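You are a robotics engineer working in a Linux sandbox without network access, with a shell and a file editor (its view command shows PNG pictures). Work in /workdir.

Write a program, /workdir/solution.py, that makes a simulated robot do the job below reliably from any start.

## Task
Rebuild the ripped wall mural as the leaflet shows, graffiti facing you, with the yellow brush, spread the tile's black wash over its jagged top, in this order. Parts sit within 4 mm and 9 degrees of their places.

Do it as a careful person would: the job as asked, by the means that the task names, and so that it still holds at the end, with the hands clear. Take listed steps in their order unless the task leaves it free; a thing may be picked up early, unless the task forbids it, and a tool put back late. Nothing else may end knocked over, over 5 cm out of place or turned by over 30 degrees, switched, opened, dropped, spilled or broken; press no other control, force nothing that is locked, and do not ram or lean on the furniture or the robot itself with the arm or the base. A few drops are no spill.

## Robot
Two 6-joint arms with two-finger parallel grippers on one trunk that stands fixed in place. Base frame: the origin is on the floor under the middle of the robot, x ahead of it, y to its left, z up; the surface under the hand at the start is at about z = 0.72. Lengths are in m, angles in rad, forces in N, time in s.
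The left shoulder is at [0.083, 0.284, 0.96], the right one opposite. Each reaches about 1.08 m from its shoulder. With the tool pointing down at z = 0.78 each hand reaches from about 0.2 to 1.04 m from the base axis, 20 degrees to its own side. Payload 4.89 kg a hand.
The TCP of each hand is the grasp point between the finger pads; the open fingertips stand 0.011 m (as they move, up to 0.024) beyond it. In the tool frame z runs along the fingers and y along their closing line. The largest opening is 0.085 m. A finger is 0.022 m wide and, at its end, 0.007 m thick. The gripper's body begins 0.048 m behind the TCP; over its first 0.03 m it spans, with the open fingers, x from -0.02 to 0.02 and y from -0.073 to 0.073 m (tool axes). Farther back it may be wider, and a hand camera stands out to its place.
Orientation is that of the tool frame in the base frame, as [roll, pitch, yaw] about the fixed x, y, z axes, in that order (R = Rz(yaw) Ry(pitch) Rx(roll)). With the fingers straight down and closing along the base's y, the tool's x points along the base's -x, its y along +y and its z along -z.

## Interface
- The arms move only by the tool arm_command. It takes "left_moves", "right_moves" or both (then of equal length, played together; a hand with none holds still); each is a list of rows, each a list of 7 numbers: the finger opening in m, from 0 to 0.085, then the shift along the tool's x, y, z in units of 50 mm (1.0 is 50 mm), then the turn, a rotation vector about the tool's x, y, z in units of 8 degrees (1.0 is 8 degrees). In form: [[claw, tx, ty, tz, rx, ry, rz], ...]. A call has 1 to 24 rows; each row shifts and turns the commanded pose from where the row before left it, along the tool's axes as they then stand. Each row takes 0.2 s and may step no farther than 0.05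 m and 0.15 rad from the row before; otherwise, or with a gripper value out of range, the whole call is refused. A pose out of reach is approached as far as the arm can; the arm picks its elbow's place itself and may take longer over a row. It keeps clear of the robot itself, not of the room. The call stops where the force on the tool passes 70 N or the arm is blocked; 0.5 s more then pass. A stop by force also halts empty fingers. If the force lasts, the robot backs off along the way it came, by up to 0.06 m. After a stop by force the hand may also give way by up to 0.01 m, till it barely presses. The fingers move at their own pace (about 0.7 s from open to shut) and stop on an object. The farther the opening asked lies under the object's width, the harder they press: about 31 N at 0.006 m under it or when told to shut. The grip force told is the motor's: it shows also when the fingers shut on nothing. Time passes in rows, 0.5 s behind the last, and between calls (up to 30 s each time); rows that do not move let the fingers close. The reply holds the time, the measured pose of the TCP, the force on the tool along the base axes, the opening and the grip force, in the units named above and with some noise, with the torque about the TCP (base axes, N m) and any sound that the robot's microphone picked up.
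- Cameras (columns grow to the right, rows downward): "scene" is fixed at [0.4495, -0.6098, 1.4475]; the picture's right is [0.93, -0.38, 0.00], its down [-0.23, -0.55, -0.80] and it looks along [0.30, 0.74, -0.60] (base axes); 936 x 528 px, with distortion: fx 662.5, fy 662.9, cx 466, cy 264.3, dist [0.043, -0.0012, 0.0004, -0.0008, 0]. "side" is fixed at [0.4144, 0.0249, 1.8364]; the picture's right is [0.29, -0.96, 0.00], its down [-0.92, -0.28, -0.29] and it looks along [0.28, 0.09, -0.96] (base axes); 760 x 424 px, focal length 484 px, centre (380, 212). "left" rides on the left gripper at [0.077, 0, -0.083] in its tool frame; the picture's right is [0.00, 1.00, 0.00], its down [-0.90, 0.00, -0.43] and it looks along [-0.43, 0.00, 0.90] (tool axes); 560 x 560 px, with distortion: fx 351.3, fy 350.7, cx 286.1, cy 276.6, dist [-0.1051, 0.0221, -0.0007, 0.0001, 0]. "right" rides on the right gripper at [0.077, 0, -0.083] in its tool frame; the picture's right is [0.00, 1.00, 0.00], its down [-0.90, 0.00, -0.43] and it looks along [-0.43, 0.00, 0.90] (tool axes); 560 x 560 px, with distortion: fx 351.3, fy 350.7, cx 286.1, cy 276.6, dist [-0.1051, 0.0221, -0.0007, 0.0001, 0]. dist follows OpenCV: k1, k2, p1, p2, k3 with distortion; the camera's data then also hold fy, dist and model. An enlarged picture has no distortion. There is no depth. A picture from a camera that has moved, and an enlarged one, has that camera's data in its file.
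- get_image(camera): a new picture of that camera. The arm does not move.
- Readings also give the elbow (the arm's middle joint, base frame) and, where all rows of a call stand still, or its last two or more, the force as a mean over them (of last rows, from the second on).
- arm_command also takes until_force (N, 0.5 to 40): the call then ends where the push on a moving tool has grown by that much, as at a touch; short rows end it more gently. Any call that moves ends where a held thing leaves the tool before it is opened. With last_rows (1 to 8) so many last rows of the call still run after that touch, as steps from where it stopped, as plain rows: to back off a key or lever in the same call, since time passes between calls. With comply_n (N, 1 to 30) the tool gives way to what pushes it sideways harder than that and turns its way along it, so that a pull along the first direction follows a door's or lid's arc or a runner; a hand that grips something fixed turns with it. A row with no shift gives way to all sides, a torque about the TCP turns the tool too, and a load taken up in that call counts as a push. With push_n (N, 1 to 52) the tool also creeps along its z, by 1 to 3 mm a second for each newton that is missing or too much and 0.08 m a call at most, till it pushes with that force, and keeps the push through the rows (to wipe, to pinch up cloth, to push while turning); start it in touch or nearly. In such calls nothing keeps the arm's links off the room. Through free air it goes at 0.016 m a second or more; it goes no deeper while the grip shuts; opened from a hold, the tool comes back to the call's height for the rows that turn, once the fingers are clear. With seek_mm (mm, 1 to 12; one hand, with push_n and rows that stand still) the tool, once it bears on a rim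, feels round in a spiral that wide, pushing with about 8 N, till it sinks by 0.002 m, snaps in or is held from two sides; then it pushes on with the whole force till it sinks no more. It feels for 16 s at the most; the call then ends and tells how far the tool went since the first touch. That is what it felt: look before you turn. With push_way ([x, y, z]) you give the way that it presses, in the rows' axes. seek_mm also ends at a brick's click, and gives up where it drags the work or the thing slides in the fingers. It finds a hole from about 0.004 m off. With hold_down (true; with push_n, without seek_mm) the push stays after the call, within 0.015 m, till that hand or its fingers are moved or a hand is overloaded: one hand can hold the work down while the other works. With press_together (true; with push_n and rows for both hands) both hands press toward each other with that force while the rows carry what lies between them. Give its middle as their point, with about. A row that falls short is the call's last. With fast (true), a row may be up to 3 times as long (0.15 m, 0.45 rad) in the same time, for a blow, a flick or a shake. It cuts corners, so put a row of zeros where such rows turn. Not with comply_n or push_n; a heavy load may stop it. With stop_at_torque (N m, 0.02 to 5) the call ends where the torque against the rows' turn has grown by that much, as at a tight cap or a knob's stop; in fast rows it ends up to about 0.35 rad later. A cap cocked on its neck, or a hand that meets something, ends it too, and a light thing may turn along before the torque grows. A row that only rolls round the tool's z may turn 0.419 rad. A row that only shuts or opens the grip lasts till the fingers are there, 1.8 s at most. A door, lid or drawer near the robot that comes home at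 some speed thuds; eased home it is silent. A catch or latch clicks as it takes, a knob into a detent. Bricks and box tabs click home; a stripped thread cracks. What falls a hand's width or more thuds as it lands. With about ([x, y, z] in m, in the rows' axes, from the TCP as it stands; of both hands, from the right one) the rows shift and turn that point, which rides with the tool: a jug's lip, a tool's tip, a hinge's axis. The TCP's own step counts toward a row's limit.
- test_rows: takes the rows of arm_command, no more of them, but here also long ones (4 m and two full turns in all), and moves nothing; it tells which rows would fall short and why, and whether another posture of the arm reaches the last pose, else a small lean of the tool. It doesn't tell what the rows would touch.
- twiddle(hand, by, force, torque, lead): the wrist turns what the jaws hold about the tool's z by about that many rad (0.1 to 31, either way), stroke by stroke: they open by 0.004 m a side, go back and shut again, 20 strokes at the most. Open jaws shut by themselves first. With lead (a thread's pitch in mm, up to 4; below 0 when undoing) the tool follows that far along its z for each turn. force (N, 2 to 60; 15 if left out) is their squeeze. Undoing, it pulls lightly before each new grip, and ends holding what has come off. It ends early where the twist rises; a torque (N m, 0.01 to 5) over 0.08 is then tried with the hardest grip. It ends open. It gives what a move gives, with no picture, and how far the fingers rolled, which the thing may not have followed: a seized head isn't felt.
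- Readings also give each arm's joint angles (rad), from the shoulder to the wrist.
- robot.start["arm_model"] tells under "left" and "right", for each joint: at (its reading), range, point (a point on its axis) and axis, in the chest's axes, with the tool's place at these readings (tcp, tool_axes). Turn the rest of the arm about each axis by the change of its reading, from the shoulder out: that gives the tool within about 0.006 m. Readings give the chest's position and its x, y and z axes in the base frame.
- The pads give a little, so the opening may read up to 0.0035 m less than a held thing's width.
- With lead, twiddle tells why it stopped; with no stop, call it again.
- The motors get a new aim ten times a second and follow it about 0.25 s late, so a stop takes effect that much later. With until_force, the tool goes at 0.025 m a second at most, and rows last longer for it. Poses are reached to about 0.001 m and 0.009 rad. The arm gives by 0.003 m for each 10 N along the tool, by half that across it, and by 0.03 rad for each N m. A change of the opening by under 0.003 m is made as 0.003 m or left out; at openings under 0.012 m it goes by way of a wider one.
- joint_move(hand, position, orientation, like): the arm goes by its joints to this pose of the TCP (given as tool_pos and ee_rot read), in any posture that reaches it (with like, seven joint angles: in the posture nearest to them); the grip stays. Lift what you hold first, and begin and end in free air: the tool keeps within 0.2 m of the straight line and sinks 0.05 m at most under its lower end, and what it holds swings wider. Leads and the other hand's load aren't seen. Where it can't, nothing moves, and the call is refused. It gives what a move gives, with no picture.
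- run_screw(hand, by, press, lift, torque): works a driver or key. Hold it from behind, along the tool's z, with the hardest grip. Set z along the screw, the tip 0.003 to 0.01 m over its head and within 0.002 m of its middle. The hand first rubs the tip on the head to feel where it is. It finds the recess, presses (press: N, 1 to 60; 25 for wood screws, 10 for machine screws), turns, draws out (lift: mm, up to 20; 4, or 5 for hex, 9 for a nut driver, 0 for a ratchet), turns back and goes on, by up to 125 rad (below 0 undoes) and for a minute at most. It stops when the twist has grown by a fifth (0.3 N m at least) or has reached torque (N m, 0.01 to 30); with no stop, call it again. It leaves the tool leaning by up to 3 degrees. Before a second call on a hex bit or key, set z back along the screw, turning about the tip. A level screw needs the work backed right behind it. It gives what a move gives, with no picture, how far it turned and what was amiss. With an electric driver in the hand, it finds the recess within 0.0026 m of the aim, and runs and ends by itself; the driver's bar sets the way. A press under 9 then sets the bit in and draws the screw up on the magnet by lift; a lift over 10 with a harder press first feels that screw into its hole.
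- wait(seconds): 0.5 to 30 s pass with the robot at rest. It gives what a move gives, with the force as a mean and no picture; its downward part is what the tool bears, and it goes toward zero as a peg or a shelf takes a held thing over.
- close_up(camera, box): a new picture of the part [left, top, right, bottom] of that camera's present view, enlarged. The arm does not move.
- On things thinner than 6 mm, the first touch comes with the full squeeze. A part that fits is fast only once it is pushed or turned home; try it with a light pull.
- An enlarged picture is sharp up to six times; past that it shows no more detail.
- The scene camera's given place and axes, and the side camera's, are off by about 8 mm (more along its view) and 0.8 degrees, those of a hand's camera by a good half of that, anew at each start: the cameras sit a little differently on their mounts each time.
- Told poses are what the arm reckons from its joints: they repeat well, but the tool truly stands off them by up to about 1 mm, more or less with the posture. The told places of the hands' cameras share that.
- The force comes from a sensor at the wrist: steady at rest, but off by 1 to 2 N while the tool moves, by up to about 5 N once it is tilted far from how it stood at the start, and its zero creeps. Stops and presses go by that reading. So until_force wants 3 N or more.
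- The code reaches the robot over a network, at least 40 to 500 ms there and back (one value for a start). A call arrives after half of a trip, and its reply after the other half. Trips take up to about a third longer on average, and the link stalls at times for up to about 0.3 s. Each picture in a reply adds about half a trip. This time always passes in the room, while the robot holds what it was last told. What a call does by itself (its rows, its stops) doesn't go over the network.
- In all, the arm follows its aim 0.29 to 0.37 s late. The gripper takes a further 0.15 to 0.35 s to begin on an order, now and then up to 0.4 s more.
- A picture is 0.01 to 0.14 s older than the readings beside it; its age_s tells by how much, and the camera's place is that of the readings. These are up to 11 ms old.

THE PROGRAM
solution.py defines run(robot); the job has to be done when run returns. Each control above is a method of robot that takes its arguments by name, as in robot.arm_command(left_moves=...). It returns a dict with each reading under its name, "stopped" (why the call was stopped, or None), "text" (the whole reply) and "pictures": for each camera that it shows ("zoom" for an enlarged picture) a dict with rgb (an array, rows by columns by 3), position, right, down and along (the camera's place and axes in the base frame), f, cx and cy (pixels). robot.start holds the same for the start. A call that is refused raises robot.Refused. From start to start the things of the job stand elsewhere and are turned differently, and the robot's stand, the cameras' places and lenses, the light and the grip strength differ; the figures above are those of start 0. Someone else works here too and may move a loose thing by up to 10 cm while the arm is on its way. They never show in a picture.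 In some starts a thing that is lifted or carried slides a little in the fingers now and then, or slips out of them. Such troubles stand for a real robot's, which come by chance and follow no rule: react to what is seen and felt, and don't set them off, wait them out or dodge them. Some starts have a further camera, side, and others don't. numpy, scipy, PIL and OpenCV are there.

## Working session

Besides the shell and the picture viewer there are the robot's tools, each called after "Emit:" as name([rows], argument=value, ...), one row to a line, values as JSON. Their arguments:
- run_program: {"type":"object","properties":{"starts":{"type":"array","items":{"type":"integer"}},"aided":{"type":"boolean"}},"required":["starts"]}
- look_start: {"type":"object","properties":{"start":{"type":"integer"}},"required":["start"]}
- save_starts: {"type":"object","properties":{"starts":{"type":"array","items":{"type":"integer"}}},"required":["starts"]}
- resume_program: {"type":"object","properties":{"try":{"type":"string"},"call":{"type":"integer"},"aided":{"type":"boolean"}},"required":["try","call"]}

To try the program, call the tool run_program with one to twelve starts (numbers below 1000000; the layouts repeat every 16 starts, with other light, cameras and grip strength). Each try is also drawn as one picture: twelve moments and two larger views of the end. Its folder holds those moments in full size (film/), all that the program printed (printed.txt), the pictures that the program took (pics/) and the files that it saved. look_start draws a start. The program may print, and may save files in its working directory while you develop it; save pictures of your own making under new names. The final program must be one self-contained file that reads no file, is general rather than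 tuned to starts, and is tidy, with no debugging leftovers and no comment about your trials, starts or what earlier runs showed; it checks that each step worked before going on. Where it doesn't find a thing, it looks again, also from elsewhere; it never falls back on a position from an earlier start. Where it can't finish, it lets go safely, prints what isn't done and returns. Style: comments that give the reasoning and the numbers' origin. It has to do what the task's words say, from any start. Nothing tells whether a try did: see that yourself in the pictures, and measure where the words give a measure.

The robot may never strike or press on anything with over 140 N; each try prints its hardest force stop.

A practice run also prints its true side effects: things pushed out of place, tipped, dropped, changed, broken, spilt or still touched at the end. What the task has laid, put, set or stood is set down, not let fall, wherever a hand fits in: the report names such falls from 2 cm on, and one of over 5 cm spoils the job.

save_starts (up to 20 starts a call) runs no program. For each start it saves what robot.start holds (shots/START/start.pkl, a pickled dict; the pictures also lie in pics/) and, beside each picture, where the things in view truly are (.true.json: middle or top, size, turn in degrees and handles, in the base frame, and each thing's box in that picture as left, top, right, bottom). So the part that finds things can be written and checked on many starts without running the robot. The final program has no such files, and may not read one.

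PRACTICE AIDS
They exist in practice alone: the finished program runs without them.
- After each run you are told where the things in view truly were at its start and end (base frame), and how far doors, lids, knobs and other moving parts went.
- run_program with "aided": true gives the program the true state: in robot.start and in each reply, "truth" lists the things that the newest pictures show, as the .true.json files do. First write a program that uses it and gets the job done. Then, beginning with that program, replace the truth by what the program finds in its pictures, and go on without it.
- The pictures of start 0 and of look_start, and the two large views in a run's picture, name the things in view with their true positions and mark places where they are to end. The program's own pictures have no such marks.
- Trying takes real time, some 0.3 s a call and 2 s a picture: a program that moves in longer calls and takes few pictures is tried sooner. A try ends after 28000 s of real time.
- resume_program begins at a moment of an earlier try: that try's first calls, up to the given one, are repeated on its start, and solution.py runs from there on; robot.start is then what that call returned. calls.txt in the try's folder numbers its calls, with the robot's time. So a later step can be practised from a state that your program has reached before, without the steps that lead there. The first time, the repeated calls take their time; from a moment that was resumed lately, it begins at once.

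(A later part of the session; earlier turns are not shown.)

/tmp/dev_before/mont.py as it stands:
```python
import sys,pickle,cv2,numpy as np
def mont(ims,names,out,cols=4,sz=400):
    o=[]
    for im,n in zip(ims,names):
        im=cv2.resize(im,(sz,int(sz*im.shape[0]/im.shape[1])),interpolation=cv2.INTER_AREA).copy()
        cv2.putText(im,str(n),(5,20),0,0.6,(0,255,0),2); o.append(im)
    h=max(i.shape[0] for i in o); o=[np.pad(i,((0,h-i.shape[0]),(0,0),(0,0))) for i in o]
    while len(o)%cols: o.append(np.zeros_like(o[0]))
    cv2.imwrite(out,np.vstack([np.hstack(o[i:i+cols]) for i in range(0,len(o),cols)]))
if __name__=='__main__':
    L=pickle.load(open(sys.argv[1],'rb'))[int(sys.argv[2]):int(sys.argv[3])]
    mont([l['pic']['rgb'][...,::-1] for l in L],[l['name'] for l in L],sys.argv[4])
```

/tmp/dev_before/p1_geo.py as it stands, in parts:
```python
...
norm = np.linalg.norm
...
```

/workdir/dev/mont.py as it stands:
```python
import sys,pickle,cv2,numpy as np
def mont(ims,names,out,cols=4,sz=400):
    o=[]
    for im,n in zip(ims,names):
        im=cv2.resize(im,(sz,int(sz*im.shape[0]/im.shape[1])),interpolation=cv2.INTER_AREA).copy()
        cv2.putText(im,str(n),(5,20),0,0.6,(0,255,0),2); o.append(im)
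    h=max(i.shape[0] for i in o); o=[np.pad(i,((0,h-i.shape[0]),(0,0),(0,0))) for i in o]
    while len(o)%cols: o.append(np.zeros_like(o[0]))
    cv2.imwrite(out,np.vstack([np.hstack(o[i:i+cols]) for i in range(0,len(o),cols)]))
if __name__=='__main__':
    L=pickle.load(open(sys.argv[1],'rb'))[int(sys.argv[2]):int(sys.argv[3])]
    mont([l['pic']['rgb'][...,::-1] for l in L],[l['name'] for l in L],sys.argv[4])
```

View /workdir/dev/tops.png

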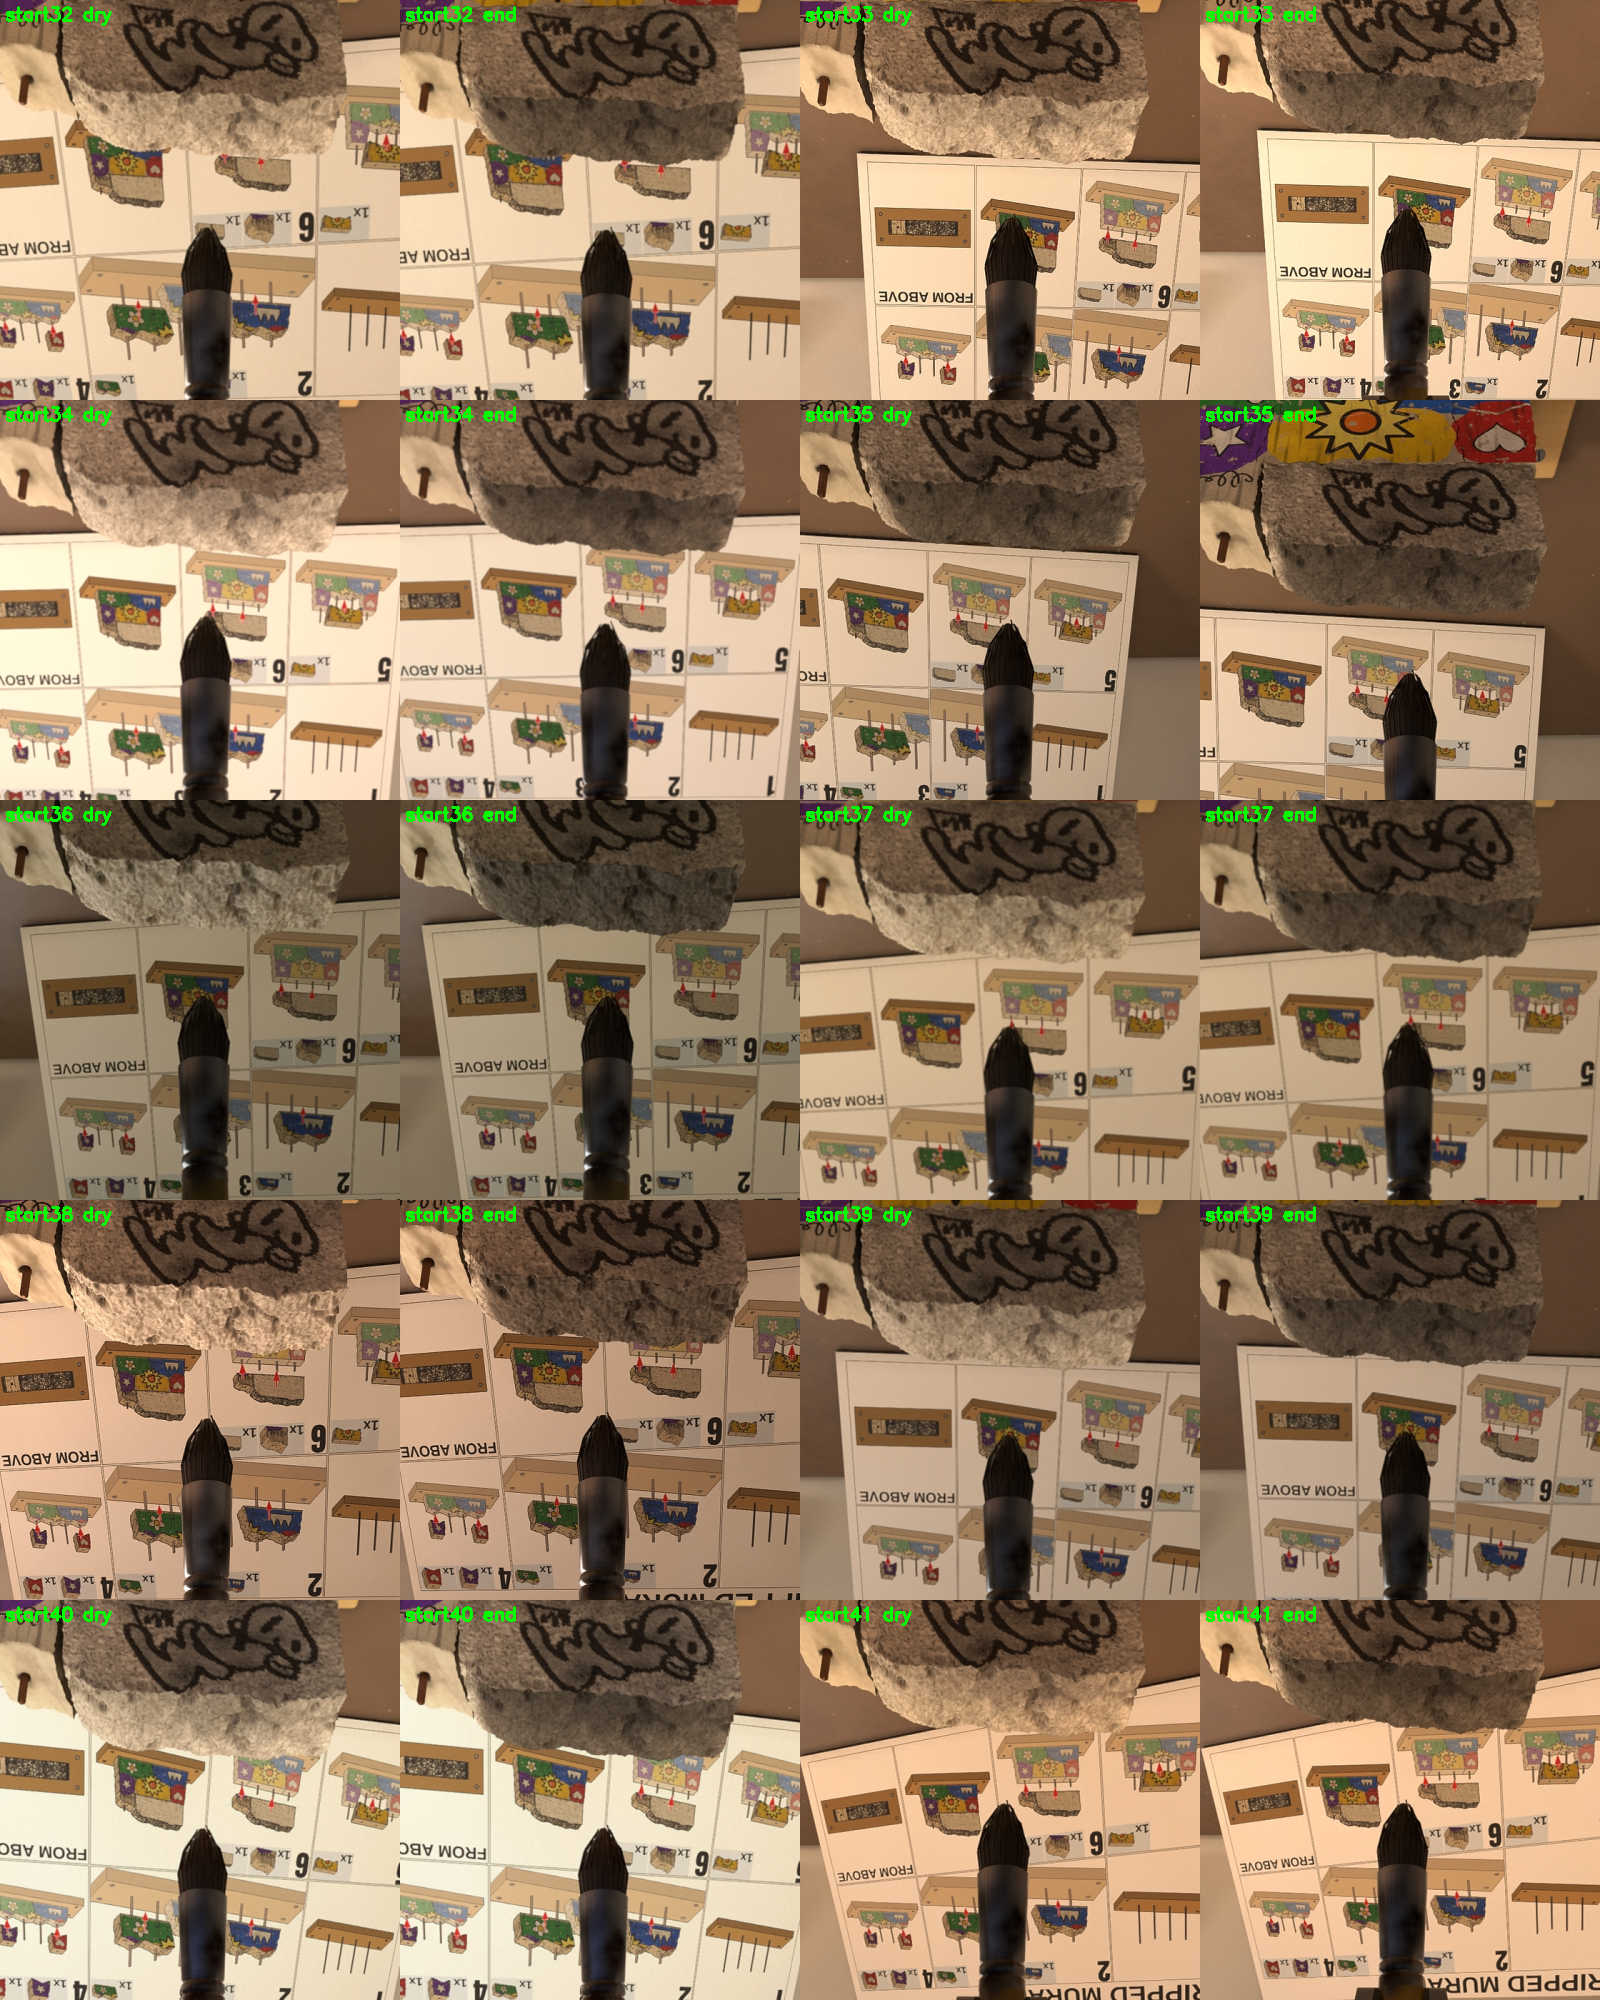

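```bash
cd /workdir && awk '{printf "%s:%s:%s  ", $1,$2,substr($4,1,5)} NR%10==0{print ""}' runs/035_start38/calls.txt | sed -n 24,48p; ls runs/035_start38/pics/*zoom.png | xargs -n1 basename | tr '\n' ' '
```

```text
231:534.6:arm_c  232:535.8:arm_c  233:537.1:arm_c  234:542.4:arm_c  235:543.6:arm_c  236:544.7:arm_c  237:550.2:arm_c  238:551.5:arm_c  239:552.8:arm_c  240:557.9:arm_c  
241:559.1:arm_c  242:560.3:arm_c  243:566.0:arm_c  244:568.3:arm_c  245:570.8:arm_c  246:575.4:arm_c  247:577.0:arm_c  248:578.9:arm_c  249:581.1:arm_c  250:581.3:close  
251:585.7:arm_c  252:587.3:wait  253:591.0:arm_c  254:592.6:wait  255:592.8:close  256:593.9:arm_c  257:595.6:wait  258:598.6:arm_c  259:598.8:close  260:600.3:arm_c  
261:602.1:arm_c  262:603.6:arm_c  263:604.6:arm_c  264:606.5:arm_c  265:611.1:arm_c  266:613.0:arm_c  267:618.4:arm_c  268:619.7:arm_c  269:620.8:arm_c  270:625.6:arm_c  
271:626.8:arm_c  272:628.1:arm_c  273:633.7:arm_c  274:635.0:arm_c  275:636.6:arm_c  276:641.2:arm_c  277:642.7:arm_c  278:644.4:arm_c  279:646.6:arm_c  280:646.8:close  
281:651.2:arm_c  282:656.3:arm_c  283:656.5:close  284:657.6:arm_c  285:660.6:arm_c  286:660.9:close  287:662.4:arm_c  288:664.2:arm_c  289:665.9:arm_c  290:667.0:arm_c  
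291:668.8:arm_c  292:674.5:arm_c  293:677.4:arm_c  294:679.0:wait  295:680.9:arm_c  296:686.2:arm_c  297:687.4:arm_c  298:688.5:arm_c  299:692.9:arm_c  300:694.1:arm_c  
301:695.2:arm_c  302:700.3:arm_c  303:701.6:arm_c  304:702.6:arm_c  305:707.7:arm_c  306:709.0:arm_c  307:710.0:arm_c  308:715.0:arm_c  309:716.2:arm_c  310:717.3:arm_c  
311:722.3:arm_c  312:723.5:arm_c  313:724.6:arm_c  314:729.8:arm_c  315:731.0:arm_c  316:732.3:arm_c  317:737.2:arm_c  318:738.5:arm_c  319:739.6:arm_c  320:744.5:arm_c  
321:745.8:arm_c  322:747.1:arm_c  323:752.0:arm_c  324:753.2:arm_c  325:754.5:arm_c  326:759.6:arm_c  327:760.8:arm_c  328:762.1:arm_c  329:767.3:arm_c  330:768.5:arm_c  
331:769.8:arm_c  332:774.9:arm_c  333:776.1:arm_c  334:777.4:arm_c  335:782.4:arm_c  336:783.7:arm_c  337:785.0:arm_c  338:790.2:arm_c  339:791.4:arm_c  340:792.9:arm_c  
341:797.8:arm_c  342:799.1:arm_c  343:800.5:arm_c  344:805.9:arm_c  345:807.2:arm_c  346:808.4:arm_c  347:813.5:arm_c  348:814.8:arm_c  349:816.0:arm_c  350:821.0:arm_c  
351:822.3:arm_c  352:823.5:arm_c  353:828.6:arm_c  354:829.8:arm_c  355:831.1:arm_c  356:836.1:arm_c  357:837.4:arm_c  358:838.5:arm_c  359:843.6:arm_c  360:844.8:arm_c  
361:846.1:arm_c  362:851.0:arm_c  363:852.3:arm_c  364:853.5:arm_c  365:858.4:arm_c  366:859.7:arm_c  367:861.2:arm_c  368:866.5:arm_c  369:867.7:arm_c  370:869.0:arm_c  
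371:873.9:arm_c  372:875.1:arm_c  373:876.6:arm_c  374:881.7:arm_c  375:883.0:arm_c  376:884.0:arm_c  377:885.9:arm_c  378:891.5:arm_c  379:893.6:arm_c  380:895.2:wait  
381:898.5:arm_c  382:901.9:arm_c  383:903.3:arm_c  384:905.1:arm_c  385:907.8:arm_c  386:912.5:arm_c  387:915.5:arm_c  388:915.7:close  389:918.0:arm_c  390:918.2:close  
391:920.7:arm_c  392:920.9:close  393:923.2:arm_c  394:923.4:close  395:927.3:arm_c  396:931.0:arm_c  397:932.6:wait  398:932.8:close  399:934.9:arm_c  400:935.1:close  
401:937.4:arm_c  402:937.6:close  403:939.9:arm_c  404:940.1:close  405:943.2:arm_c  406:943.4:close  407:945.7:arm_c  408:945.9:close  409:956.3:arm_c  410:956.5:close  
411:959.8:arm_c  412:959.9:close  413:961.0:arm_c  414:964.1:arm_c  415:964.2:close  416:965.8:arm_c  417:967.6:arm_c  418:968.8:arm_c  419:969.9:arm_c  420:971.7:arm_c  
421:977.2:arm_c  422:978.9:wait  423:980.7:arm_c  424:986.4:arm_c  425:989.0:arm_c  426:990.1:arm_c  427:994.1:arm_c  428:995.6:arm_c  429:997.1:arm_c  430:999.3:arm_c  
431:999.5:close  432:1003.4:arm_c  433:1003.5:close  434:1004.7:arm_c  435:1007.7:arm_c  436:1007.9:close  437:1010.3:arm_c  438:1012.2:arm_c  439:1017.6:arm_c  440:1017.8:close  
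441:1018.0:close  442:1022.8:arm_c  443:1027.3:arm_c  444:1029.0:arm_c  445:1032.1:arm_c  446:1032.2:close  447:1034.0:arm_c  448:1035.6:arm_c  449:1039.0:arm_c  450:1044.3:arm_c  
451:1049.6:arm_c  452:1054.8:arm_c  453:1060.1:arm_c  454:1065.3:arm_c  455:1066.6:arm_c  456:1070.2:arm_c  457:1071.4:arm_c  458:1075.1:arm_c  459:1076.8:wait  460:1076.9:close  
461:1077.2:close  462:1081.9:arm_c  463:1085.5:arm_c  464:1087.0:arm_c  465:1091.4:arm_c  466:1093.1:wait  467:1094.7:arm_c  468:1098.3:arm_c  469:1103.6:arm_c  470:1108.9:arm_c  
471:1114.1:arm_c  472:1119.4:arm_c  473:1124.6:arm_c  474:1126.1:arm_c  475:1129.6:arm_c  476:1130.9:arm_c  477:1134.7:arm_c  478:1136.4:wait  479:1136.5:close  480:1136.8:close  
004_zoom.png 006_zoom.png 009_zoom.png 013_zoom.png 017_zoom.png 020_zoom.png 024_zoom.png 026_zoom.png 030_zoom.png 034_zoom.png 037_zoom.png 039_zoom.png 042_zoom.png 044_zoom.png 046_zoom.png 051_zoom.png 053_zoom.png 056_zoom.png 058_zoom.png 060_zoom.png 063_zoom.png 066_zoom.png 068_zoom.png 072_zoom.png 077_zoom.png 080_zoom.png 086_zoom.png 089_zoom.png 093_zoom.png 096_zoom.png 115_zoom.png 117_zoom.png 121_zoom.png 140_zoom.png 143_zoom.png 147_zoom.png 166_zoom.png 170_zoom.png 174_zoom.png 176_zoom.png 180_zoom.png 182_zoom.png 185_zoom.png 187_zoom.png 191_zoom.png 194_zoom.png 196_zoom.png 198_zoom.png 200_zoom.png 202_zoom.png 205_zoom.png 208_zoom.png 211_zoom.png 235_zoom.png 238_zoom.png 242_zoom.png 291_zoom.png 297_zoom.png 301_zoom.png 323_zoom.png 327_zoom.png 330_zoom.png 438_zoom.png 440_zoom.png 442_zoom.png 444_zoom.png 448_zoom.png 450_zoom.png 452_zoom.png 454_zoom.png 456_zoom.png 458_zoom.png 461_zoom.png 463_zoom.png 466_zoom.png 483_zoom.png 485_zoom.png 488_zoom.png 492_zoom.png 493_zoom.png 498_zoom.png 513_zoom.png 514_zoom.png 533_zoom.png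 534_zoom.png 552_zoom.png 555_zoom.png 556_zoom.png 575_zoom.png 576_zoom.png 594_zoom.png 595_zoom.png 612_zoom.png 620_zoom.png 622_zoom.png 
```

```bash
cd /workdir && cat dev/p4_hand.py dev/spy.py
```

```text
# ---------------------------------------------------------------- arms

ROOM = 18 * MM  # the fingers come down this much wider than what they take
SAFE_HEIGHT = 1.0  # with the TCP here, whatever is held clears the rods and the wall


def finger_reach(opening):
    """How far the fingertips stand beyond the TCP: the fingers swing on 57 mm links, which takes
    them from the given 11 mm (open) to 24 mm (shut)."""
    return 11 * MM + 57 * MM * (np.sqrt(1 - (opening / 2 / (57 * MM) - 0.093) ** 2) - 0.758)


def finger_boxes(opening):
    """The fingers, their links and the palm in the tool frame: sizes from the interface, and from pictures
    of the gripper where it gives none."""
    tip, y = finger_reach(opening), opening / 2
    spans = [((-0.020, 0.020), (-0.073, 0.073), (-0.078, -0.048))]
    for side in (-1, 1):
        spans += [((-0.011, 0.011), (side * y, side * (y + 0.011)), (tip - 0.038, tip)),
                  ((-0.018, 0.018), (side * y, side * (y + 0.033)), (-0.048, tip - 0.036))]
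    return [span_box(np.eye(4), *span) for span in spans]


WRIST_BOXES = [span_box(np.eye(4), *span) for span in (
    ((-0.048, 0.048), (-0.048, 0.048), (-0.190, -0.078)),  # the gripper's body
    ((0.057, 0.099), (-0.020, 0.020), (-0.125, -0.073)),  # the camera
    ((0.040, 0.085), (-0.012, 0.012), (-0.160, -0.110)))]  # its bracket


class Hand:
    """One arm: what it reaches, how it moves and what its camera sees."""

    SLACK = 5 * MM  # reach kept in hand, so that the elbow never locks straight
    ROLL = 2.98  # the last joint ends at 3.054 rad

    def __init__(self, robot, side):
        self.robot, self.side = robot, side
        self.mount_error = np.eye(4)
        self.opening = 0.085
        self.load = None  # Box in the tool frame
        self.note(robot.start)
        self.aim = self.pose
        self.lens = robot.start['pictures'][side]
        # Link lengths from the arm's model. Shoulder, elbow and first wrist joint turn in one upright
        # plane; the wrist centre lies a fixed way beside it.
        model = robot.start['arm_model'][side]
        points = np.array(model['point']) + robot.start['chest position']
        across, link = np.array(model['axis'][1]), np.array(model['axis'][5])
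        self.root = points[0]
        wrist = points[5] + link * (link @ (points[6] - points[5]))
        self.beside = (wrist - self.root) @ across
        self.link = norm(wrist - points[5])
        self.tool_length = norm(np.array(model['tcp']) + robot.start['chest position'] - wrist)
        self.span = sum(norm(np.cross(points[j] - points[i], across)) for i, j in ((1, 3), (3, 4)))

    def call(self, control, **arguments):
        try:
            return getattr(self.robot, control)(**arguments)
        except self.robot.Refused as refusal:
            raise Trouble(f'{control} was refused: {refusal}') from refusal

    def note(self, reply):
        self.reply = reply
        turn = Rotation.from_euler('xyz', reply[self.side + '_ee_rot']).as_matrix()
        self.pose = frame(turn, reply[self.side + '_tool_pos'])
        self.width = reply[self.side + '_gripper_width']
        self.squeeze = reply[self.side + '_grip_force']
        self.force = np.array(reply[self.side + '_contact_force'])

    # -- reach and clearance

    def posture(self, poses):
        """For N tool poses: spare reach, the last joint's angle, and the frames (x ahead, y across)
        of the forearm's end and of the wrist centre."""
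        z = poses[:, :3, 2]
        wrist = poses[:, :3, 3] - self.tool_length * z
        out = wrist - self.root
        bearing = (np.arctan2(out[:, 1], out[:, 0])
                   - np.arcsin(np.clip(self.beside / norm(out[:, :2], axis=1), -1, 1)))
        across = np.stack([-np.sin(bearing), np.cos(bearing), 0 * bearing], 1)
        link = np.cross(z, across)
        sine = norm(link, axis=1)
        link /= np.maximum(sine, 1e-9)[:, None]
        forearm = wrist - self.link * link - self.beside * across
        # A tool within 25 degrees of the wrist's axis is next to the singular posture.
        slack = np.where(sine > 0.42, self.span - norm(forearm - self.root, axis=1), -1)
        roll = np.arctan2((poses[:, :3, 1] * link).sum(1), -(poses[:, :3, 0] * link).sum(1))
        frames = np.tile(np.eye(4), (len(poses), 2, 1, 1))
        frames[:, :, :3, :3] = np.stack([link, across, np.cross(link, across)], 2)[:, None]
        frames[:, 0, :3, 3], frames[:, 1, :3, 3] = forearm, wrist
        return slack, roll, frames

    def reaches(self, poses):
        slack, roll, _ = self.posture(poses)
        return (slack >= self.SLACK) & (np.abs(roll) <= self.ROLL)

    def clearance(self, poses, obstacles, opening, load=None):
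        parts = finger_boxes(opening) + WRIST_BOXES + ([load] if load else [])
        joints = self.posture(poses)[2]
        joints[:, 1, :3, 3] -= joints[:, 1, :3, 0] * self.link / 2
        placed = np.concatenate([poses[:, None] @ np.array([b.pose for b in parts]), joints], 1)
        halves = [b.half for b in parts] + [(0.045, 0.058, 0.045), (0.105, 0.06, 0.06)]  # wrist housings
        return box_gaps(placed, np.array(halves), obstacles)

    def pulled_in(self, poses):
        """The poses, each drawn towards the shoulder as far as it lies out of reach."""
        for _ in range(4):
            lack = np.clip(self.SLACK - self.posture(poses)[0], 0, 0.05)
            inward = (self.root - poses[:, :3, 3]) * (1, 1, 0)
            poses = moved(poses, inward * (1.1 * lack / norm(inward, axis=1))[:, None])
        return poses

    def route(self, start, goal, obstacles, opening, load=None):
        """The lowest way from start to goal that keeps the arm and its load clear, or None."""
        ends, obstacles = np.array([start, goal]), obstacles + [TABLE_BOX]
        tight = self.clearance(ends, obstacles, opening, load) - MM
        level = ends[:, 2, 3].max()
        for back, rise, turns in product((0, 0.12), (None, 0, 0.05, 0.1, 0.16), (0, -1, 1)):
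            a, b = (moved(p, UP * (0 if rise is None else level + rise - p[2, 3])) for p in ends)
            middle = blend(a, b, turns, least=20 if back else 1)
            middle[:, 0, 3] -= back * np.sin(np.arange(1, len(middle) + 1) / len(middle) * np.pi)
            way = self.pulled_in(np.concatenate([[start], blend(start, a), middle, blend(b, goal)]))
            slack, roll, _ = self.posture(way)
            if slack.min() < 0 or np.abs(np.unwrap(roll)).max() > self.ROLL + 0.05:
                continue
            # 14 mm covers the corners that the arm cuts. Only right above a tight start or goal is less allowed.
            aside = norm(way[:, None, :2, 3] - ends[:, :2, 3], axis=2)
            needed = np.minimum(14 * MM, (tight + 0.3 * aside).min(1))
            if (self.clearance(way, obstacles, opening, load) >= needed).all():
                return way[1:]
        return None

    # -- motion

    def play(self, poses, **options):
        """Run through the poses, one a row; True if nothing stopped the arm.

        The arm drops steps under half a millimetre or a quarter degree but remembers them, so rows
        are counted from the pose last asked for, not from the one measured."""
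        for first in range(0, len(poses), 24):
            rows, before = [], self.aim
            for pose in poses[first:first + 24]:
                step, before = inv(before) @ pose, pose
                rows.append([float(v) for v in (self.opening, *step[:3, 3] / 0.05,
                                                *rotvec(step[:3, :3]) / (8 * DEG))])
            self.note(self.call('arm_command', **{self.side + '_moves': rows}, **options))
            # Poses are reached to about 1 mm. Farther off than twice that, the arm is still swinging out.
            if not (self.reply['stopped'] or options) and norm((before - self.pose)[:3, 3]) > 2 * MM:
                self.note(self.call('wait', seconds=1))
            # The arm follows about two rows late. Rows that don't turn leave the attitude aimed at as it
            # was, however a load bends the wrist.
            off, turning = inv(before) @ self.pose, np.abs(rows)[:, 4:].max() > 1e-6
            askew = turning and angle(off) > 0.025 + angle(step) / 4
            if self.reply['stopped'] or askew or norm(off[:3, 3]) > 8 * MM + norm(step[:3, 3]) / 4:
                self.aim = self.pose if askew else frame(before[:3, :3], self.pose[:3, 3])
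                return False
            self.aim = before
        return True

    def travel(self, goal, obstacles):
        """Go to the goal by a clear way; False if there is none."""
        # In free air the tool is within 0.009 rad of its aim; twice that means that a stop has moved the aim.
        astray = angle(inv(self.aim) @ self.pose) > 0.018
        self.aim = self.pose if astray else frame(self.aim[:3, :3], self.pose[:3, 3])
        way = self.route(self.aim, goal, obstacles, max(self.opening, self.width), self.load)
        if way is None:
            return False
        # Keep of the finely checked way only as many poses as the rows' limits need.
        kept = [self.aim]
        for pose, following in zip(way, way[1:]):
            step = inv(kept[-1]) @ following
            if norm(step[:3, 3]) > 0.042 or angle(step) > 0.145:
                kept.append(pose)
        if not self.play(kept[1:] + [way[-1]] * 3):  # two still rows let it settle
            raise Trouble(f'the {self.side} hand was stopped on its way')
        return True

    def slide(self, by, step=0.015, **options):
        """Move straight, without turning, to where the tool is now plus `by`."""
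        n = int(np.ceil(max(norm(by) / step, 1e-9)))
        self.aim = frame(self.aim[:3, :3], self.pose[:3, 3])
        return self.play([moved(self.aim, np.multiply(by, i / n)) for i in range(1, n + 1)], **options)

    def slide_to(self, pose, step=0.015, **options):
        return self.slide(pose[:3, 3] - self.pose[:3, 3], step, **options)

    def rise(self, by):
        """Move straight up, giving way towards the shoulder where the reach ends."""
        self.aim = frame(self.aim[:3, :3], self.pose[:3, 3])
        return self.play(self.pulled_in(blend(self.aim, moved(self.aim, UP * by))))

    def grip(self, opening):
        self.opening = opening
        self.play([self.aim])

    def holds(self):
        """Whether the fingers press on something that keeps them from closing as far as they were told.
        Idle fingers read under 1 N, the lightest grip 5 N."""
        return self.width > self.opening + 1.5 * MM and self.squeeze > 2

    def close_on(self, width):
        """Plaster breaks under the full grip, so close in the smallest steps that the gripper makes, till it holds."""
        while not self.holds() and self.opening > width - 9 * MM:
            self.grip(min(self.opening - 3.2 * MM, width + 3 * MM))

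    def release(self):
        self.grip(self.width + ROOM)
        self.load = None

    # -- looking

    def look(self, target, size):
        """A close-up that takes in `size` metres around the target, as far as the camera's field allows."""
        local = apply(inv(self.pose @ MOUNT @ self.mount_error), target)
        plane = local[:2] / local[2]
        k1, k2 = self.lens.get('dist', (0, 0))[:2]
        pixel = (plane * (1 + k1 * (plane @ plane) + k2 * (plane @ plane) ** 2) * self.lens['f']
                 + (self.lens['cx'], self.lens['cy']))
        full = np.array(self.lens['rgb'].shape[1::-1])
        half = np.clip(size / 2 / local[2] * self.lens['f'], full.min() / 12, full.min() / 2)
        pixel = np.clip(pixel, half, full - half)
        reply = self.call('close_up', camera=self.side, box=[float(v) for v in (*pixel - half, *pixel + half)])
        return View(reply['pictures']['zoom'], self)

    def viewpoints(self, eye, targets, obstacles):
        """Tool poses that put the camera at `eye` with the targets in sight, the handiest first."""
        poses = moved(ATTITUDES, eye - ATTITUDES[:, :3, :3] @ MOUNT[:3, 3])
        local = (np.asarray(targets) - eye) @ (poses[:, :3, :3] @ MOUNT[:3, :3])
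        x, y = (local[..., :2] / np.maximum(local[..., 2:], 1e-3)).transpose(2, 0, 1)
        # The field ends 0.75 focal lengths off its axis; the fingers come in from 0.12 below it.
        poses = poses[((np.abs(x) < 0.72) & (y > -0.72) & (y < 0.12)).all(1) & self.reaches(poses)]
        poses = poses[self.clearance(poses, obstacles, self.opening) > 15 * MM]
        roll = self.posture(np.concatenate([[self.aim], poses]))[1]
        return poses[np.argsort(np.abs(roll[1:] - roll[0]) + 4 * np.arccos(np.clip(-poses[:, 2, 2], -1, 1)))]


# Attitudes tried for looking: every 15 degrees of yaw, upright or leaning in one of eight directions.
ATTITUDES = np.array([frame(lean * DEG * np.array([np.cos(way), np.sin(way), 0])) @ frame((0, 0, yaw)) @ DOWN
                      for yaw in np.arange(-180, 180, 15) * DEG for lean in (0, 10, 20, 30, 45)
                      for way in np.arange(8 if lean else 1) * np.pi / 4])


# ======== development spy
import json, time, traceback
TN={'blue piece':'blue wall piece','green piece':'green wall piece','red piece':'red wall piece','purple piece':'purple wall piece','yellow piece':'yellow wall piece','small piece':'small wall piece','jagged top':'jagged wall top','tile':'wash tile','brush':'yellow brush'}
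TOFF={'blue piece':1.4,'green piece':-2,'red piece':-.4,'purple piece':0,'yellow piece':-.5,'small piece':-1,'jagged top':1.4}
class Spy:
    def __init__(s,r): s.r=r; s.start=r.start; s.Refused=r.Refused; s.n=0; s.truth={}; s.log=[]; s.calls=[]; s.stack=[]; s.take(r.start); s.t=0
    def take(s,rep):
        for t in rep.get('truth') or []: s.truth[t['name']]=t
    def __getattr__(s,k):
        def f(**kw):
            rep=getattr(s.r,k)(**kw); s.n+=1; s.take(rep); s.t=rep.get('t',s.t)
            s.calls.append(dict(n=s.n,k=k,tag=' '.join(s.stack),kw=kw,rep={a:(np.array(b).tolist() if not isinstance(b,(str,type(None),dict)) else b) for a,b in rep.items() if a not in ('pictures','truth','arm_model')}))
            if k=='close_up':
                h=[h for h in JOB.hands if h.side==kw['camera']][0]
                s.log.append(dict(n=s.n,tag=' '.join(s.stack[-3:]),hand=kw['camera'],truth=rep.get('truth'),tool=h.pose.tolist(),width=h.width,mount=h.mount_error.tolist(),base=None if JOB.base is None else JOB.base.tolist()))
            if rep.get('stopped') and 'as was asked' not in rep['stopped']: print('   STOP',s.n,s.stack,rep['stopped'][:110])
            if 'heard' in rep.get('text',''): print('   ',s.n,s.stack,[l for l in rep['text'].split('\n') if 'heard' in l])
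            return rep
        return f
def terr(thing,pose):
    t=SPY.truth.get(TN[thing.name])
    if t is None or pose is None: return None
    if t['tilt']>5: return 'tilt %d/%d d %s'%(t['tilt'],np.arccos(np.clip(pose[2,2],-1,1))/DEG,((t['centre']-apply(pose,thing.middle))*1000).round())
    T=flat(*t['centre'],t['yaw']*DEG+(np.pi if thing.name=='jagged top' else 0))
    if thing.name in TOFF: T=T@frame(at=(-TOFF[thing.name]*MM,0,-t['size'][2]/2))
    d=inv(T)@pose
    return '[%.1f %.1f %.1f|%.1f]'%(*d[:3,3]*1000,heading(d)/DEG)
def watch(cls,name,after=None):
    f=getattr(cls,name)
    def g(self,*a,**k):
        SPY.stack.append(name+''.join(':'+x.name.split()[0] for x in a[:1] if isinstance(x,Thing))); n0=SPY.n; c0=time.process_time()
        try: r=f(self,*a,**k)
        finally: SPY.stack.pop()
        if after: after(self,a,r,SPY.n-n0,time.process_time()-c0)
        return r
    setattr(cls,name,g)
def P(*a): print('%d|%.0fs'%(SPY.n,SPY.t),*a)
watch(Bench,'find_plate'); watch(Bench,'view_face'); watch(Bench,'identify'); watch(Job,'build'); watch(Job,'paint'); watch(Job,'press',lambda s,a,r,n,c:P('PRESS',a[0].name,a[1]))
watch(Job,'shove',lambda s,a,r,n,c:P('SHOVE',a[0].name,n)); watch(Bench,'search',lambda s,a,r,n,c:P('SEARCH',a[0].name,a[1][:2].round(3),n,'cpu %.0f'%c,terr(a[0],s.where.get(a[0])))); watch(Job,'set_down'); watch(Painter,'stroke',lambda s,a,r,n,c:r or P('STROKE FAILED',a[0])); watch(Job,'retreat')
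watch(Bench,'calibrate',lambda s,a,r,n,c:P('cal',r,s.base[:2,3].round(4),round(heading(s.base)/DEG,2),[(h.mount_error[:3,3]*1000).round(1).tolist() for h in s.hands],n,'cpu %.0f'%c))
watch(Bench,'survey',lambda s,a,r,n,c:P('survey',n,'cpu %.0f'%c,len(s.clutter),' '.join(t.name.split()[0]+('?' if t in s.unsure else '')+str(terr(t,s.where.get(t))) for t in PIECES+[TILE,BRUSH] if t not in s.built)))
watch(Bench,'measure_brush',lambda s,a,r,n,c:P('brush',terr(BRUSH,s.where.get(BRUSH)),'off home',BRUSH in s.where and s.home is not None and ((inv(s.home)@s.where[BRUSH])[:3,3]*1000).round(1)) if 'paint' in SPY.stack else None)
LINE=[]
watch(Job,'plan',lambda s,a,r,n,c:r and (LINE.clear(),LINE.append('%s %s c%.1f lean%.0f%s'%(r[0].name.split()[0],r[1].hand.side[0],r[1].cost,np.arcsin(np.clip((s.where[r[0]]@r[1].tool)[2,0],-1,1))/DEG,'' if r[2] is None else ' FERRY %s w%.0f'%(r[2][:2,3].round(2),r[1].width*1000))),P(*LINE) if r[2] is not None else None))
watch(Job,'close_in',lambda s,a,r,n,c:LINE.append('hover %s n%d'%(terr(a[0],r),n)))
watch(Job,'mount',lambda s,a,r,n,c:LINE.append('mount n%d'%n))
watch(Bench,'height_on_rods',lambda s,a,r,n,c:(P(*LINE,'| h',None if r is None else round(r*1000),terr(a[0],s.base@a[0].seat)),LINE.clear()))
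watch(Painter,'dip',lambda s,a,r,n,c:print('tip',(apply(s.held,s.TIP)*1000).round(1)[::2],end=' '))
watch(Painter,'brightness',lambda s,a,r,n,c:P('cover',None if s.dry is None else np.mean(s.dry-r>0.3).round(3)))
_lg=leaning_guess
def leaning_guess(views,piece,centre,reach,obstacles):
    r=_lg(views,piece,centre,reach,obstacles); print('  lg',len(views),'%.2f'%r[0],terr(piece,r[1])); return r
_vr=Bench.views_round
def vr(self,target,size,height):
    SPY.stack.append('%s:%s:%.3f:%.3f'%('wide' if size>0.3 else 'near',SPY.stack[-1].split(':')[1],*target[:2]))
    try: return _vr(self,target,size,height)
    finally: SPY.stack.pop()
Bench.views_round=vr
_init=Job.__init__
def init(self,robot):
    global JOB; JOB=self; _init(self,robot)
Job.__init__=init
_run=run
def run(robot):
    global SPY; SPY=Spy(robot)
    try: _run(SPY); P('end')
    finally: json.dump(SPY.log,open('log.json','w')); json.dump(SPY.calls,open('calls.json','w'),default=str)
```

```bash
cd /workdir/dev && python3 - <<'E'
import cv2
from mont import mont
r='/workdir/runs/035_start38/'
n=['323','327','330','461','463','466']
mont([cv2.imread(r+f'pics/{k}_zoom.png') for k in n],n,'/workdir/dev/m.png',cols=3,sz=500)
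im=cv2.imread(r+'film/08_851s.png'); print(im.shape)
h,w=im.shape[:2]
c=im[int(.25*h):int(.7*h),int(.45*w):int(.72*w)]
cv2.imwrite('/workdir/dev/m2.png',cv2.resize(c,None,fx=4,fy=4,interpolation=cv2.INTER_CUBIC))
E
```

```text
(400, 640, 3)
```

View /workdir/dev/m.png

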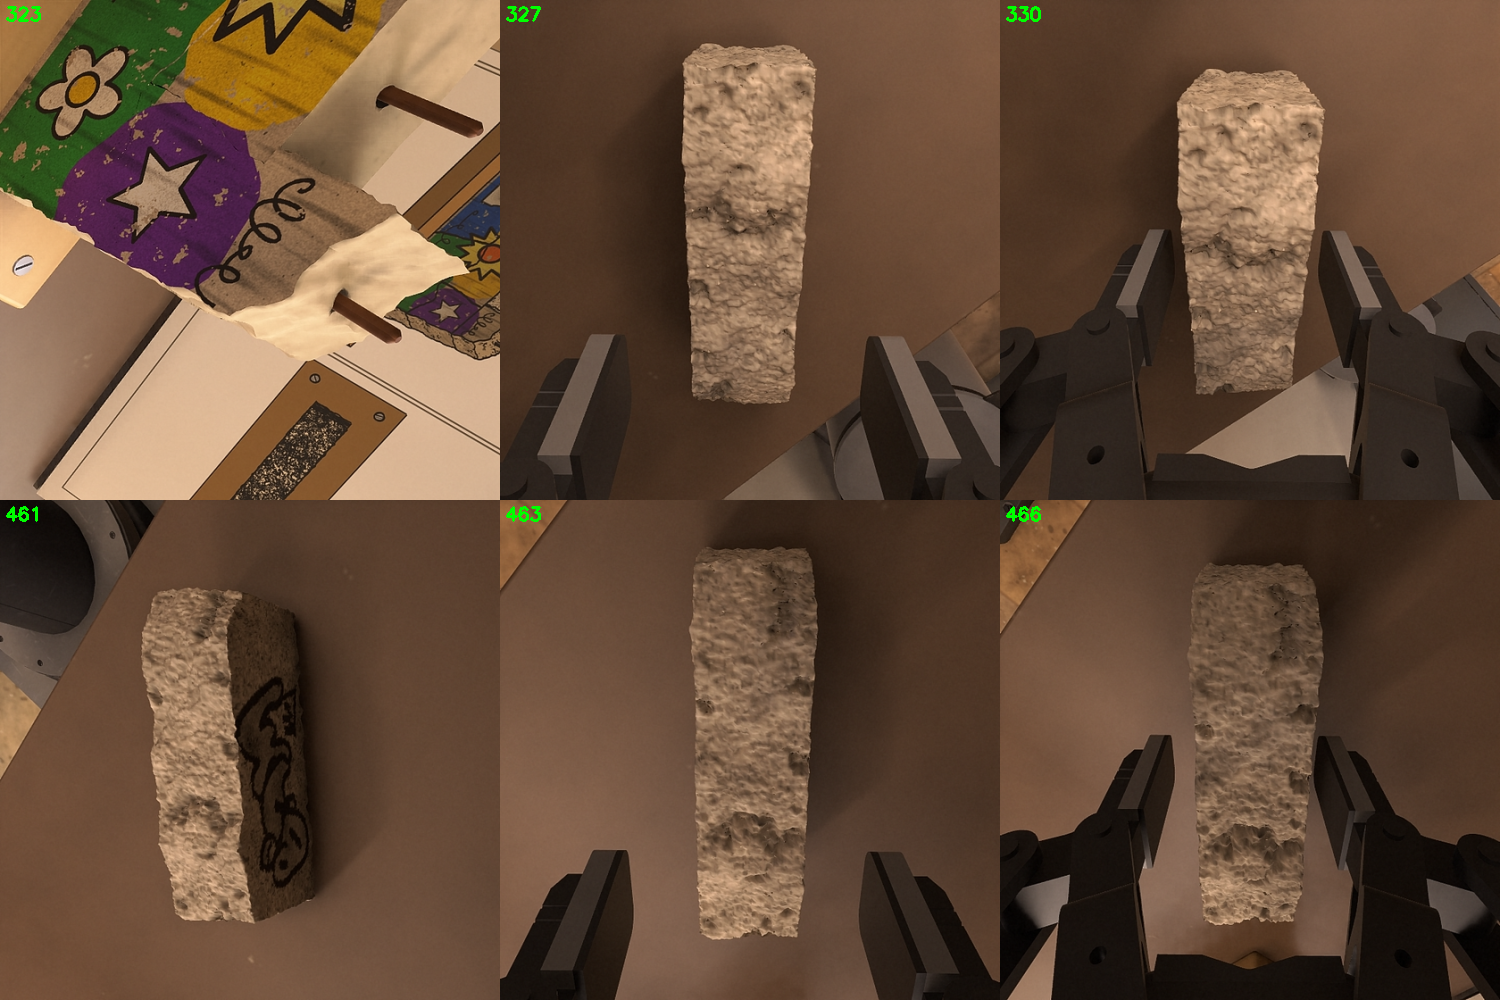

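View /workdir/dev/m2.png

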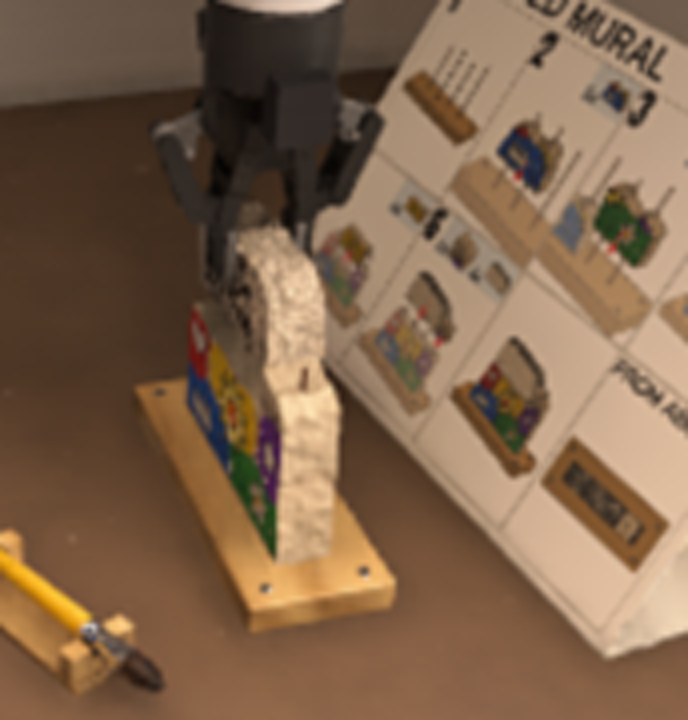

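```bash
cd /workdir && cp solution.py dev/final_035.py && cmp solution.py runs/035_start38/solution.py && cat > solution.py <<'E'
def run(robot):
    s = robot.start
    for k in ('left_tool_pos','left_ee_rot','left_contact_force','left_torque','left_gripper_width','left_grip_force','stopped'):
        print(k, s.get(k))
    r = robot.get_image(camera='scene')
    for t in r.get('truth') or []:
        if 'wall' in t['name']: print({k: v for k, v in t.items() if k not in ('box', 'handles')})
    r = robot.get_image(camera='left')
    robot.close_up(camera='scene', box=[480, 150, 660, 330])
E
```

```text
(no output)
```

Emit:
resume_program(try="035_start38", call=296, aided=true)

```text
start 38: the program ran to its end; ended at 687 s after 3 calls; force stops 0; side effects: rip crest is still touched; picture: runs/036_start38/film.png
truly, at the start (base frame, m): blue wall piece middle [0.908, -0.295, 0.743], turned -120.0 degrees; green wall piece middle [0.768, 0.228, 0.744], turned -97.0 degrees; red wall piece middle [0.869, -0.177, 0.741], turned 97.0 degrees; purple wall piece middle [0.705, 0.081, 0.741], turned 86.0 degrees; yellow wall piece middle [0.9, 0.363, 0.741], turned 55.0 degrees; small wall piece middle [0.781, -0.336, 0.736], turned -6.0 degrees; jagged wall top middle [0.649, 0.263, 0.748], turned -47.0 degrees; yellow brush middle [0.668, -0.066, 0.744], turned -65.0 degrees; wash tile middle [0.65, -0.25, 0.724], turned -87.0 degrees; mould plate middle [0.71, -0.392, 0.75], turned -90.0 degrees; brush rest middle [0.663, -0.058, 0.732], turned -65.0 degrees; mould plate middle [0.71, -0.436, 0.75], turned -90.0 degrees; mould plate middle [0.71, -0.48, 0.75], turned -90.0 degrees; plate holder middle [0.71, -0.48, 0.727], turned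 -90.0 degrees; mould plate middle [0.71, -0.524, 0.75], turned -90.0 degrees
truly, at the end (base frame, m): blue wall piece middle [0.82, 0.062, 0.763], turned -90.0 degrees; green wall piece middle [0.819, -0.02, 0.764], turned -90.0 degrees; red wall piece middle [0.819, 0.084, 0.799], turned -90.0 degrees; purple wall piece middle [0.819, -0.043, 0.799], turned -90.0 degrees; yellow wall piece middle [0.82, 0.02, 0.799], turned -90.0 degrees; small wall piece middle [0.819, -0.041, 0.836], turned -90.0 degrees; jagged wall top middle [0.819, 0.038, 0.873], turned 90.0 degrees; yellow brush middle [0.668, -0.066, 0.744], turned -65.0 degrees; leaflet middle [1.03, 0.052, 0.853], turned -83.0 degrees; brush rest middle [0.663, -0.058, 0.732], turned -65.0 degrees; wash tile middle [0.65, -0.25, 0.724], turned -87.0 degrees; mould plate middle [0.71, -0.48, 0.75], turned -90.0 degrees; mould plate middle [0.71, -0.524, 0.75], turned -90.0 degrees; mould plate middle [0.71, -0.436, 0.75], turned -90.0 degrees; mould plate middle [0.71, -0.568, 0.75], turned -90.0 degrees
left_tool_pos [0.8195, 0.0413, 0.8952]
left_ee_rot [-3.14, 0.005, 1.578]
left_contact_force [0.5, -0.2, 0.0]
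left_torque [-0.01, 0.01, 0.03]
left_gripper_width 0.0339
left_grip_force 13.8
stopped stopped in row 23 (left hand): the force on the tool changed by as much as was asked; the commanded pose now lies on the row's line, as far along as the tool got
{'name': 'blue wall piece', 'centre': [0.82, 0.062, 0.763], 'size': [0.091, 0.034, 0.046], 'yaw': -90.0, 'tilt': 0, 'foot_top_z': [0.74, 0.786]}
{'name': 'green wall piece', 'centre': [0.819, -0.02, 0.764], 'size': [0.092, 0.034, 0.048], 'yaw': -90.0, 'tilt': 0, 'foot_top_z': [0.74, 0.788]}
{'name': 'red wall piece', 'centre': [0.819, 0.084, 0.799], 'size': [0.039, 0.034, 0.042], 'yaw': -90.0, 'tilt': 0, 'foot_top_z': [0.778, 0.82]}
{'name': 'purple wall piece', 'centre': [0.819, -0.043, 0.799], 'size': [0.041, 0.034, 0.042], 'yaw': -90.0, 'tilt': 0, 'foot_top_z': [0.778, 0.82]}
{'name': 'yellow wall piece', 'centre': [0.82, 0.02, 0.799], 'size': [0.094, 0.034, 0.042], 'yaw': -90.0, 'tilt': 1, 'foot_top_z': [0.778, 0.821]}
{'name': 'small wall piece', 'centre': [0.819, -0.041, 0.836], 'size': [0.037, 0.034, 0.032], 'yaw': -90.0, 'tilt': 0, 'foot_top_z': [0.82, 0.852]}
{'name': 'jagged wall top', 'centre': [0.819, 0.038, 0.873], 'size': [0.12, 0.034, 0.056], 'yaw': 90.0, 'tilt': 1, 'foot_top_z': [0.844, 0.901]}
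```

```bash
cd /workdir && cp solution.py dev/probe.py && cp dev/final_035.py solution.py && ls runs | tail -2
```

```text
035_start41
036_start38
```

```bash
cd /workdir && grep -n "def entry_heights" -A14 dev/p6_grasp.py; grep -n "SAG =" dev/p*.py; grep -n "def over_rods" -A5 dev/p6_grasp.py; cat > solution.py <<'E'
import numpy as np
from scipy.spatial.transform import Rotation as R
def run(robot):
    s = robot.start
    st = dict(r=s)
    Rm = R.from_euler('xyz', s['left_ee_rot']).as_matrix()
    p0 = np.array(s['left_tool_pos'])
    op = 0.0305
    def go(p, step, **o):
        d = np.array(p) - st['r']['left_tool_pos']
        n = int(np.ceil(np.linalg.norm(d) / step))
        row = [op, *(Rm.T @ d / n / 0.05).tolist(), 0, 0, 0]
        st['r'] = robot.arm_command(left_moves=[row] * min(n, 24), **o)
        return st['r']
    go(p0 + (0, 0, 0.010), 0.01)
    pts = [(0, 0), (0, -1.3), (0, 1.3), (1.2, 0), (-1.2, 0), (1.2, -1.3), (1.2, 1.3), (-1.2, -1.3), (-1.2, 1.3), (0.6, 0.7), (0.6, 2.0), (0, 2.6), (1.2, 2.6), (2.4, 0), (2.4, 1.3)]
    for x, y in pts:
        q = p0 + (x / 1000, y / 1000, 0)
        r = go(q + (0, 0, 0.007), 0.003); f0 = r['left_contact_force']
        r = go(q + (0, 0, -0.012), 0.0008, until_force=4)
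        t = [t for t in robot.get_image(camera='scene').get('truth') or [] if 'jagged' in t['name']]
        print((x, y), 'at', ((np.array(r['left_tool_pos']) - p0) * 1000).round(1), 'F0', f0, 'F', r['left_contact_force'], 'T', r['left_torque'], r['left_gripper_width'], r['left_grip_force'], (r['stopped'] or '')[:18], t and (t[0]['centre'], t[0]['yaw'], t[0]['tilt']))
        go(np.array(r['left_tool_pos']) * (1, 1, 0) + (0, 0, p0[2] + 0.007), 0.01)
E
```

```text
120:def entry_heights(piece):
121-    """How high over its seat the piece is when each of its holes meets its rod's tip."""
122-    tips = np.interp(piece.holes + piece.seat[0, 3], RODS[:, 0], RODS[:, 2])
123-    return tips - piece.seat[2, 3] - piece.level_at(piece.holes, -1)
124-
125-
126-def over_rods(piece):
127-    """A height over its seat at which the piece can be carried across its rods."""
128-    return entry_heights(piece).max() + SAG + 16 * MM
dev/p6_grasp.py:8:SAG = 12 * MM  # allowance for a thing that has slid in the fingers: half a pad
126:def over_rods(piece):
127-    """A height over its seat at which the piece can be carried across its rods."""
128-    return entry_heights(piece).max() + SAG + 16 * MM
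```

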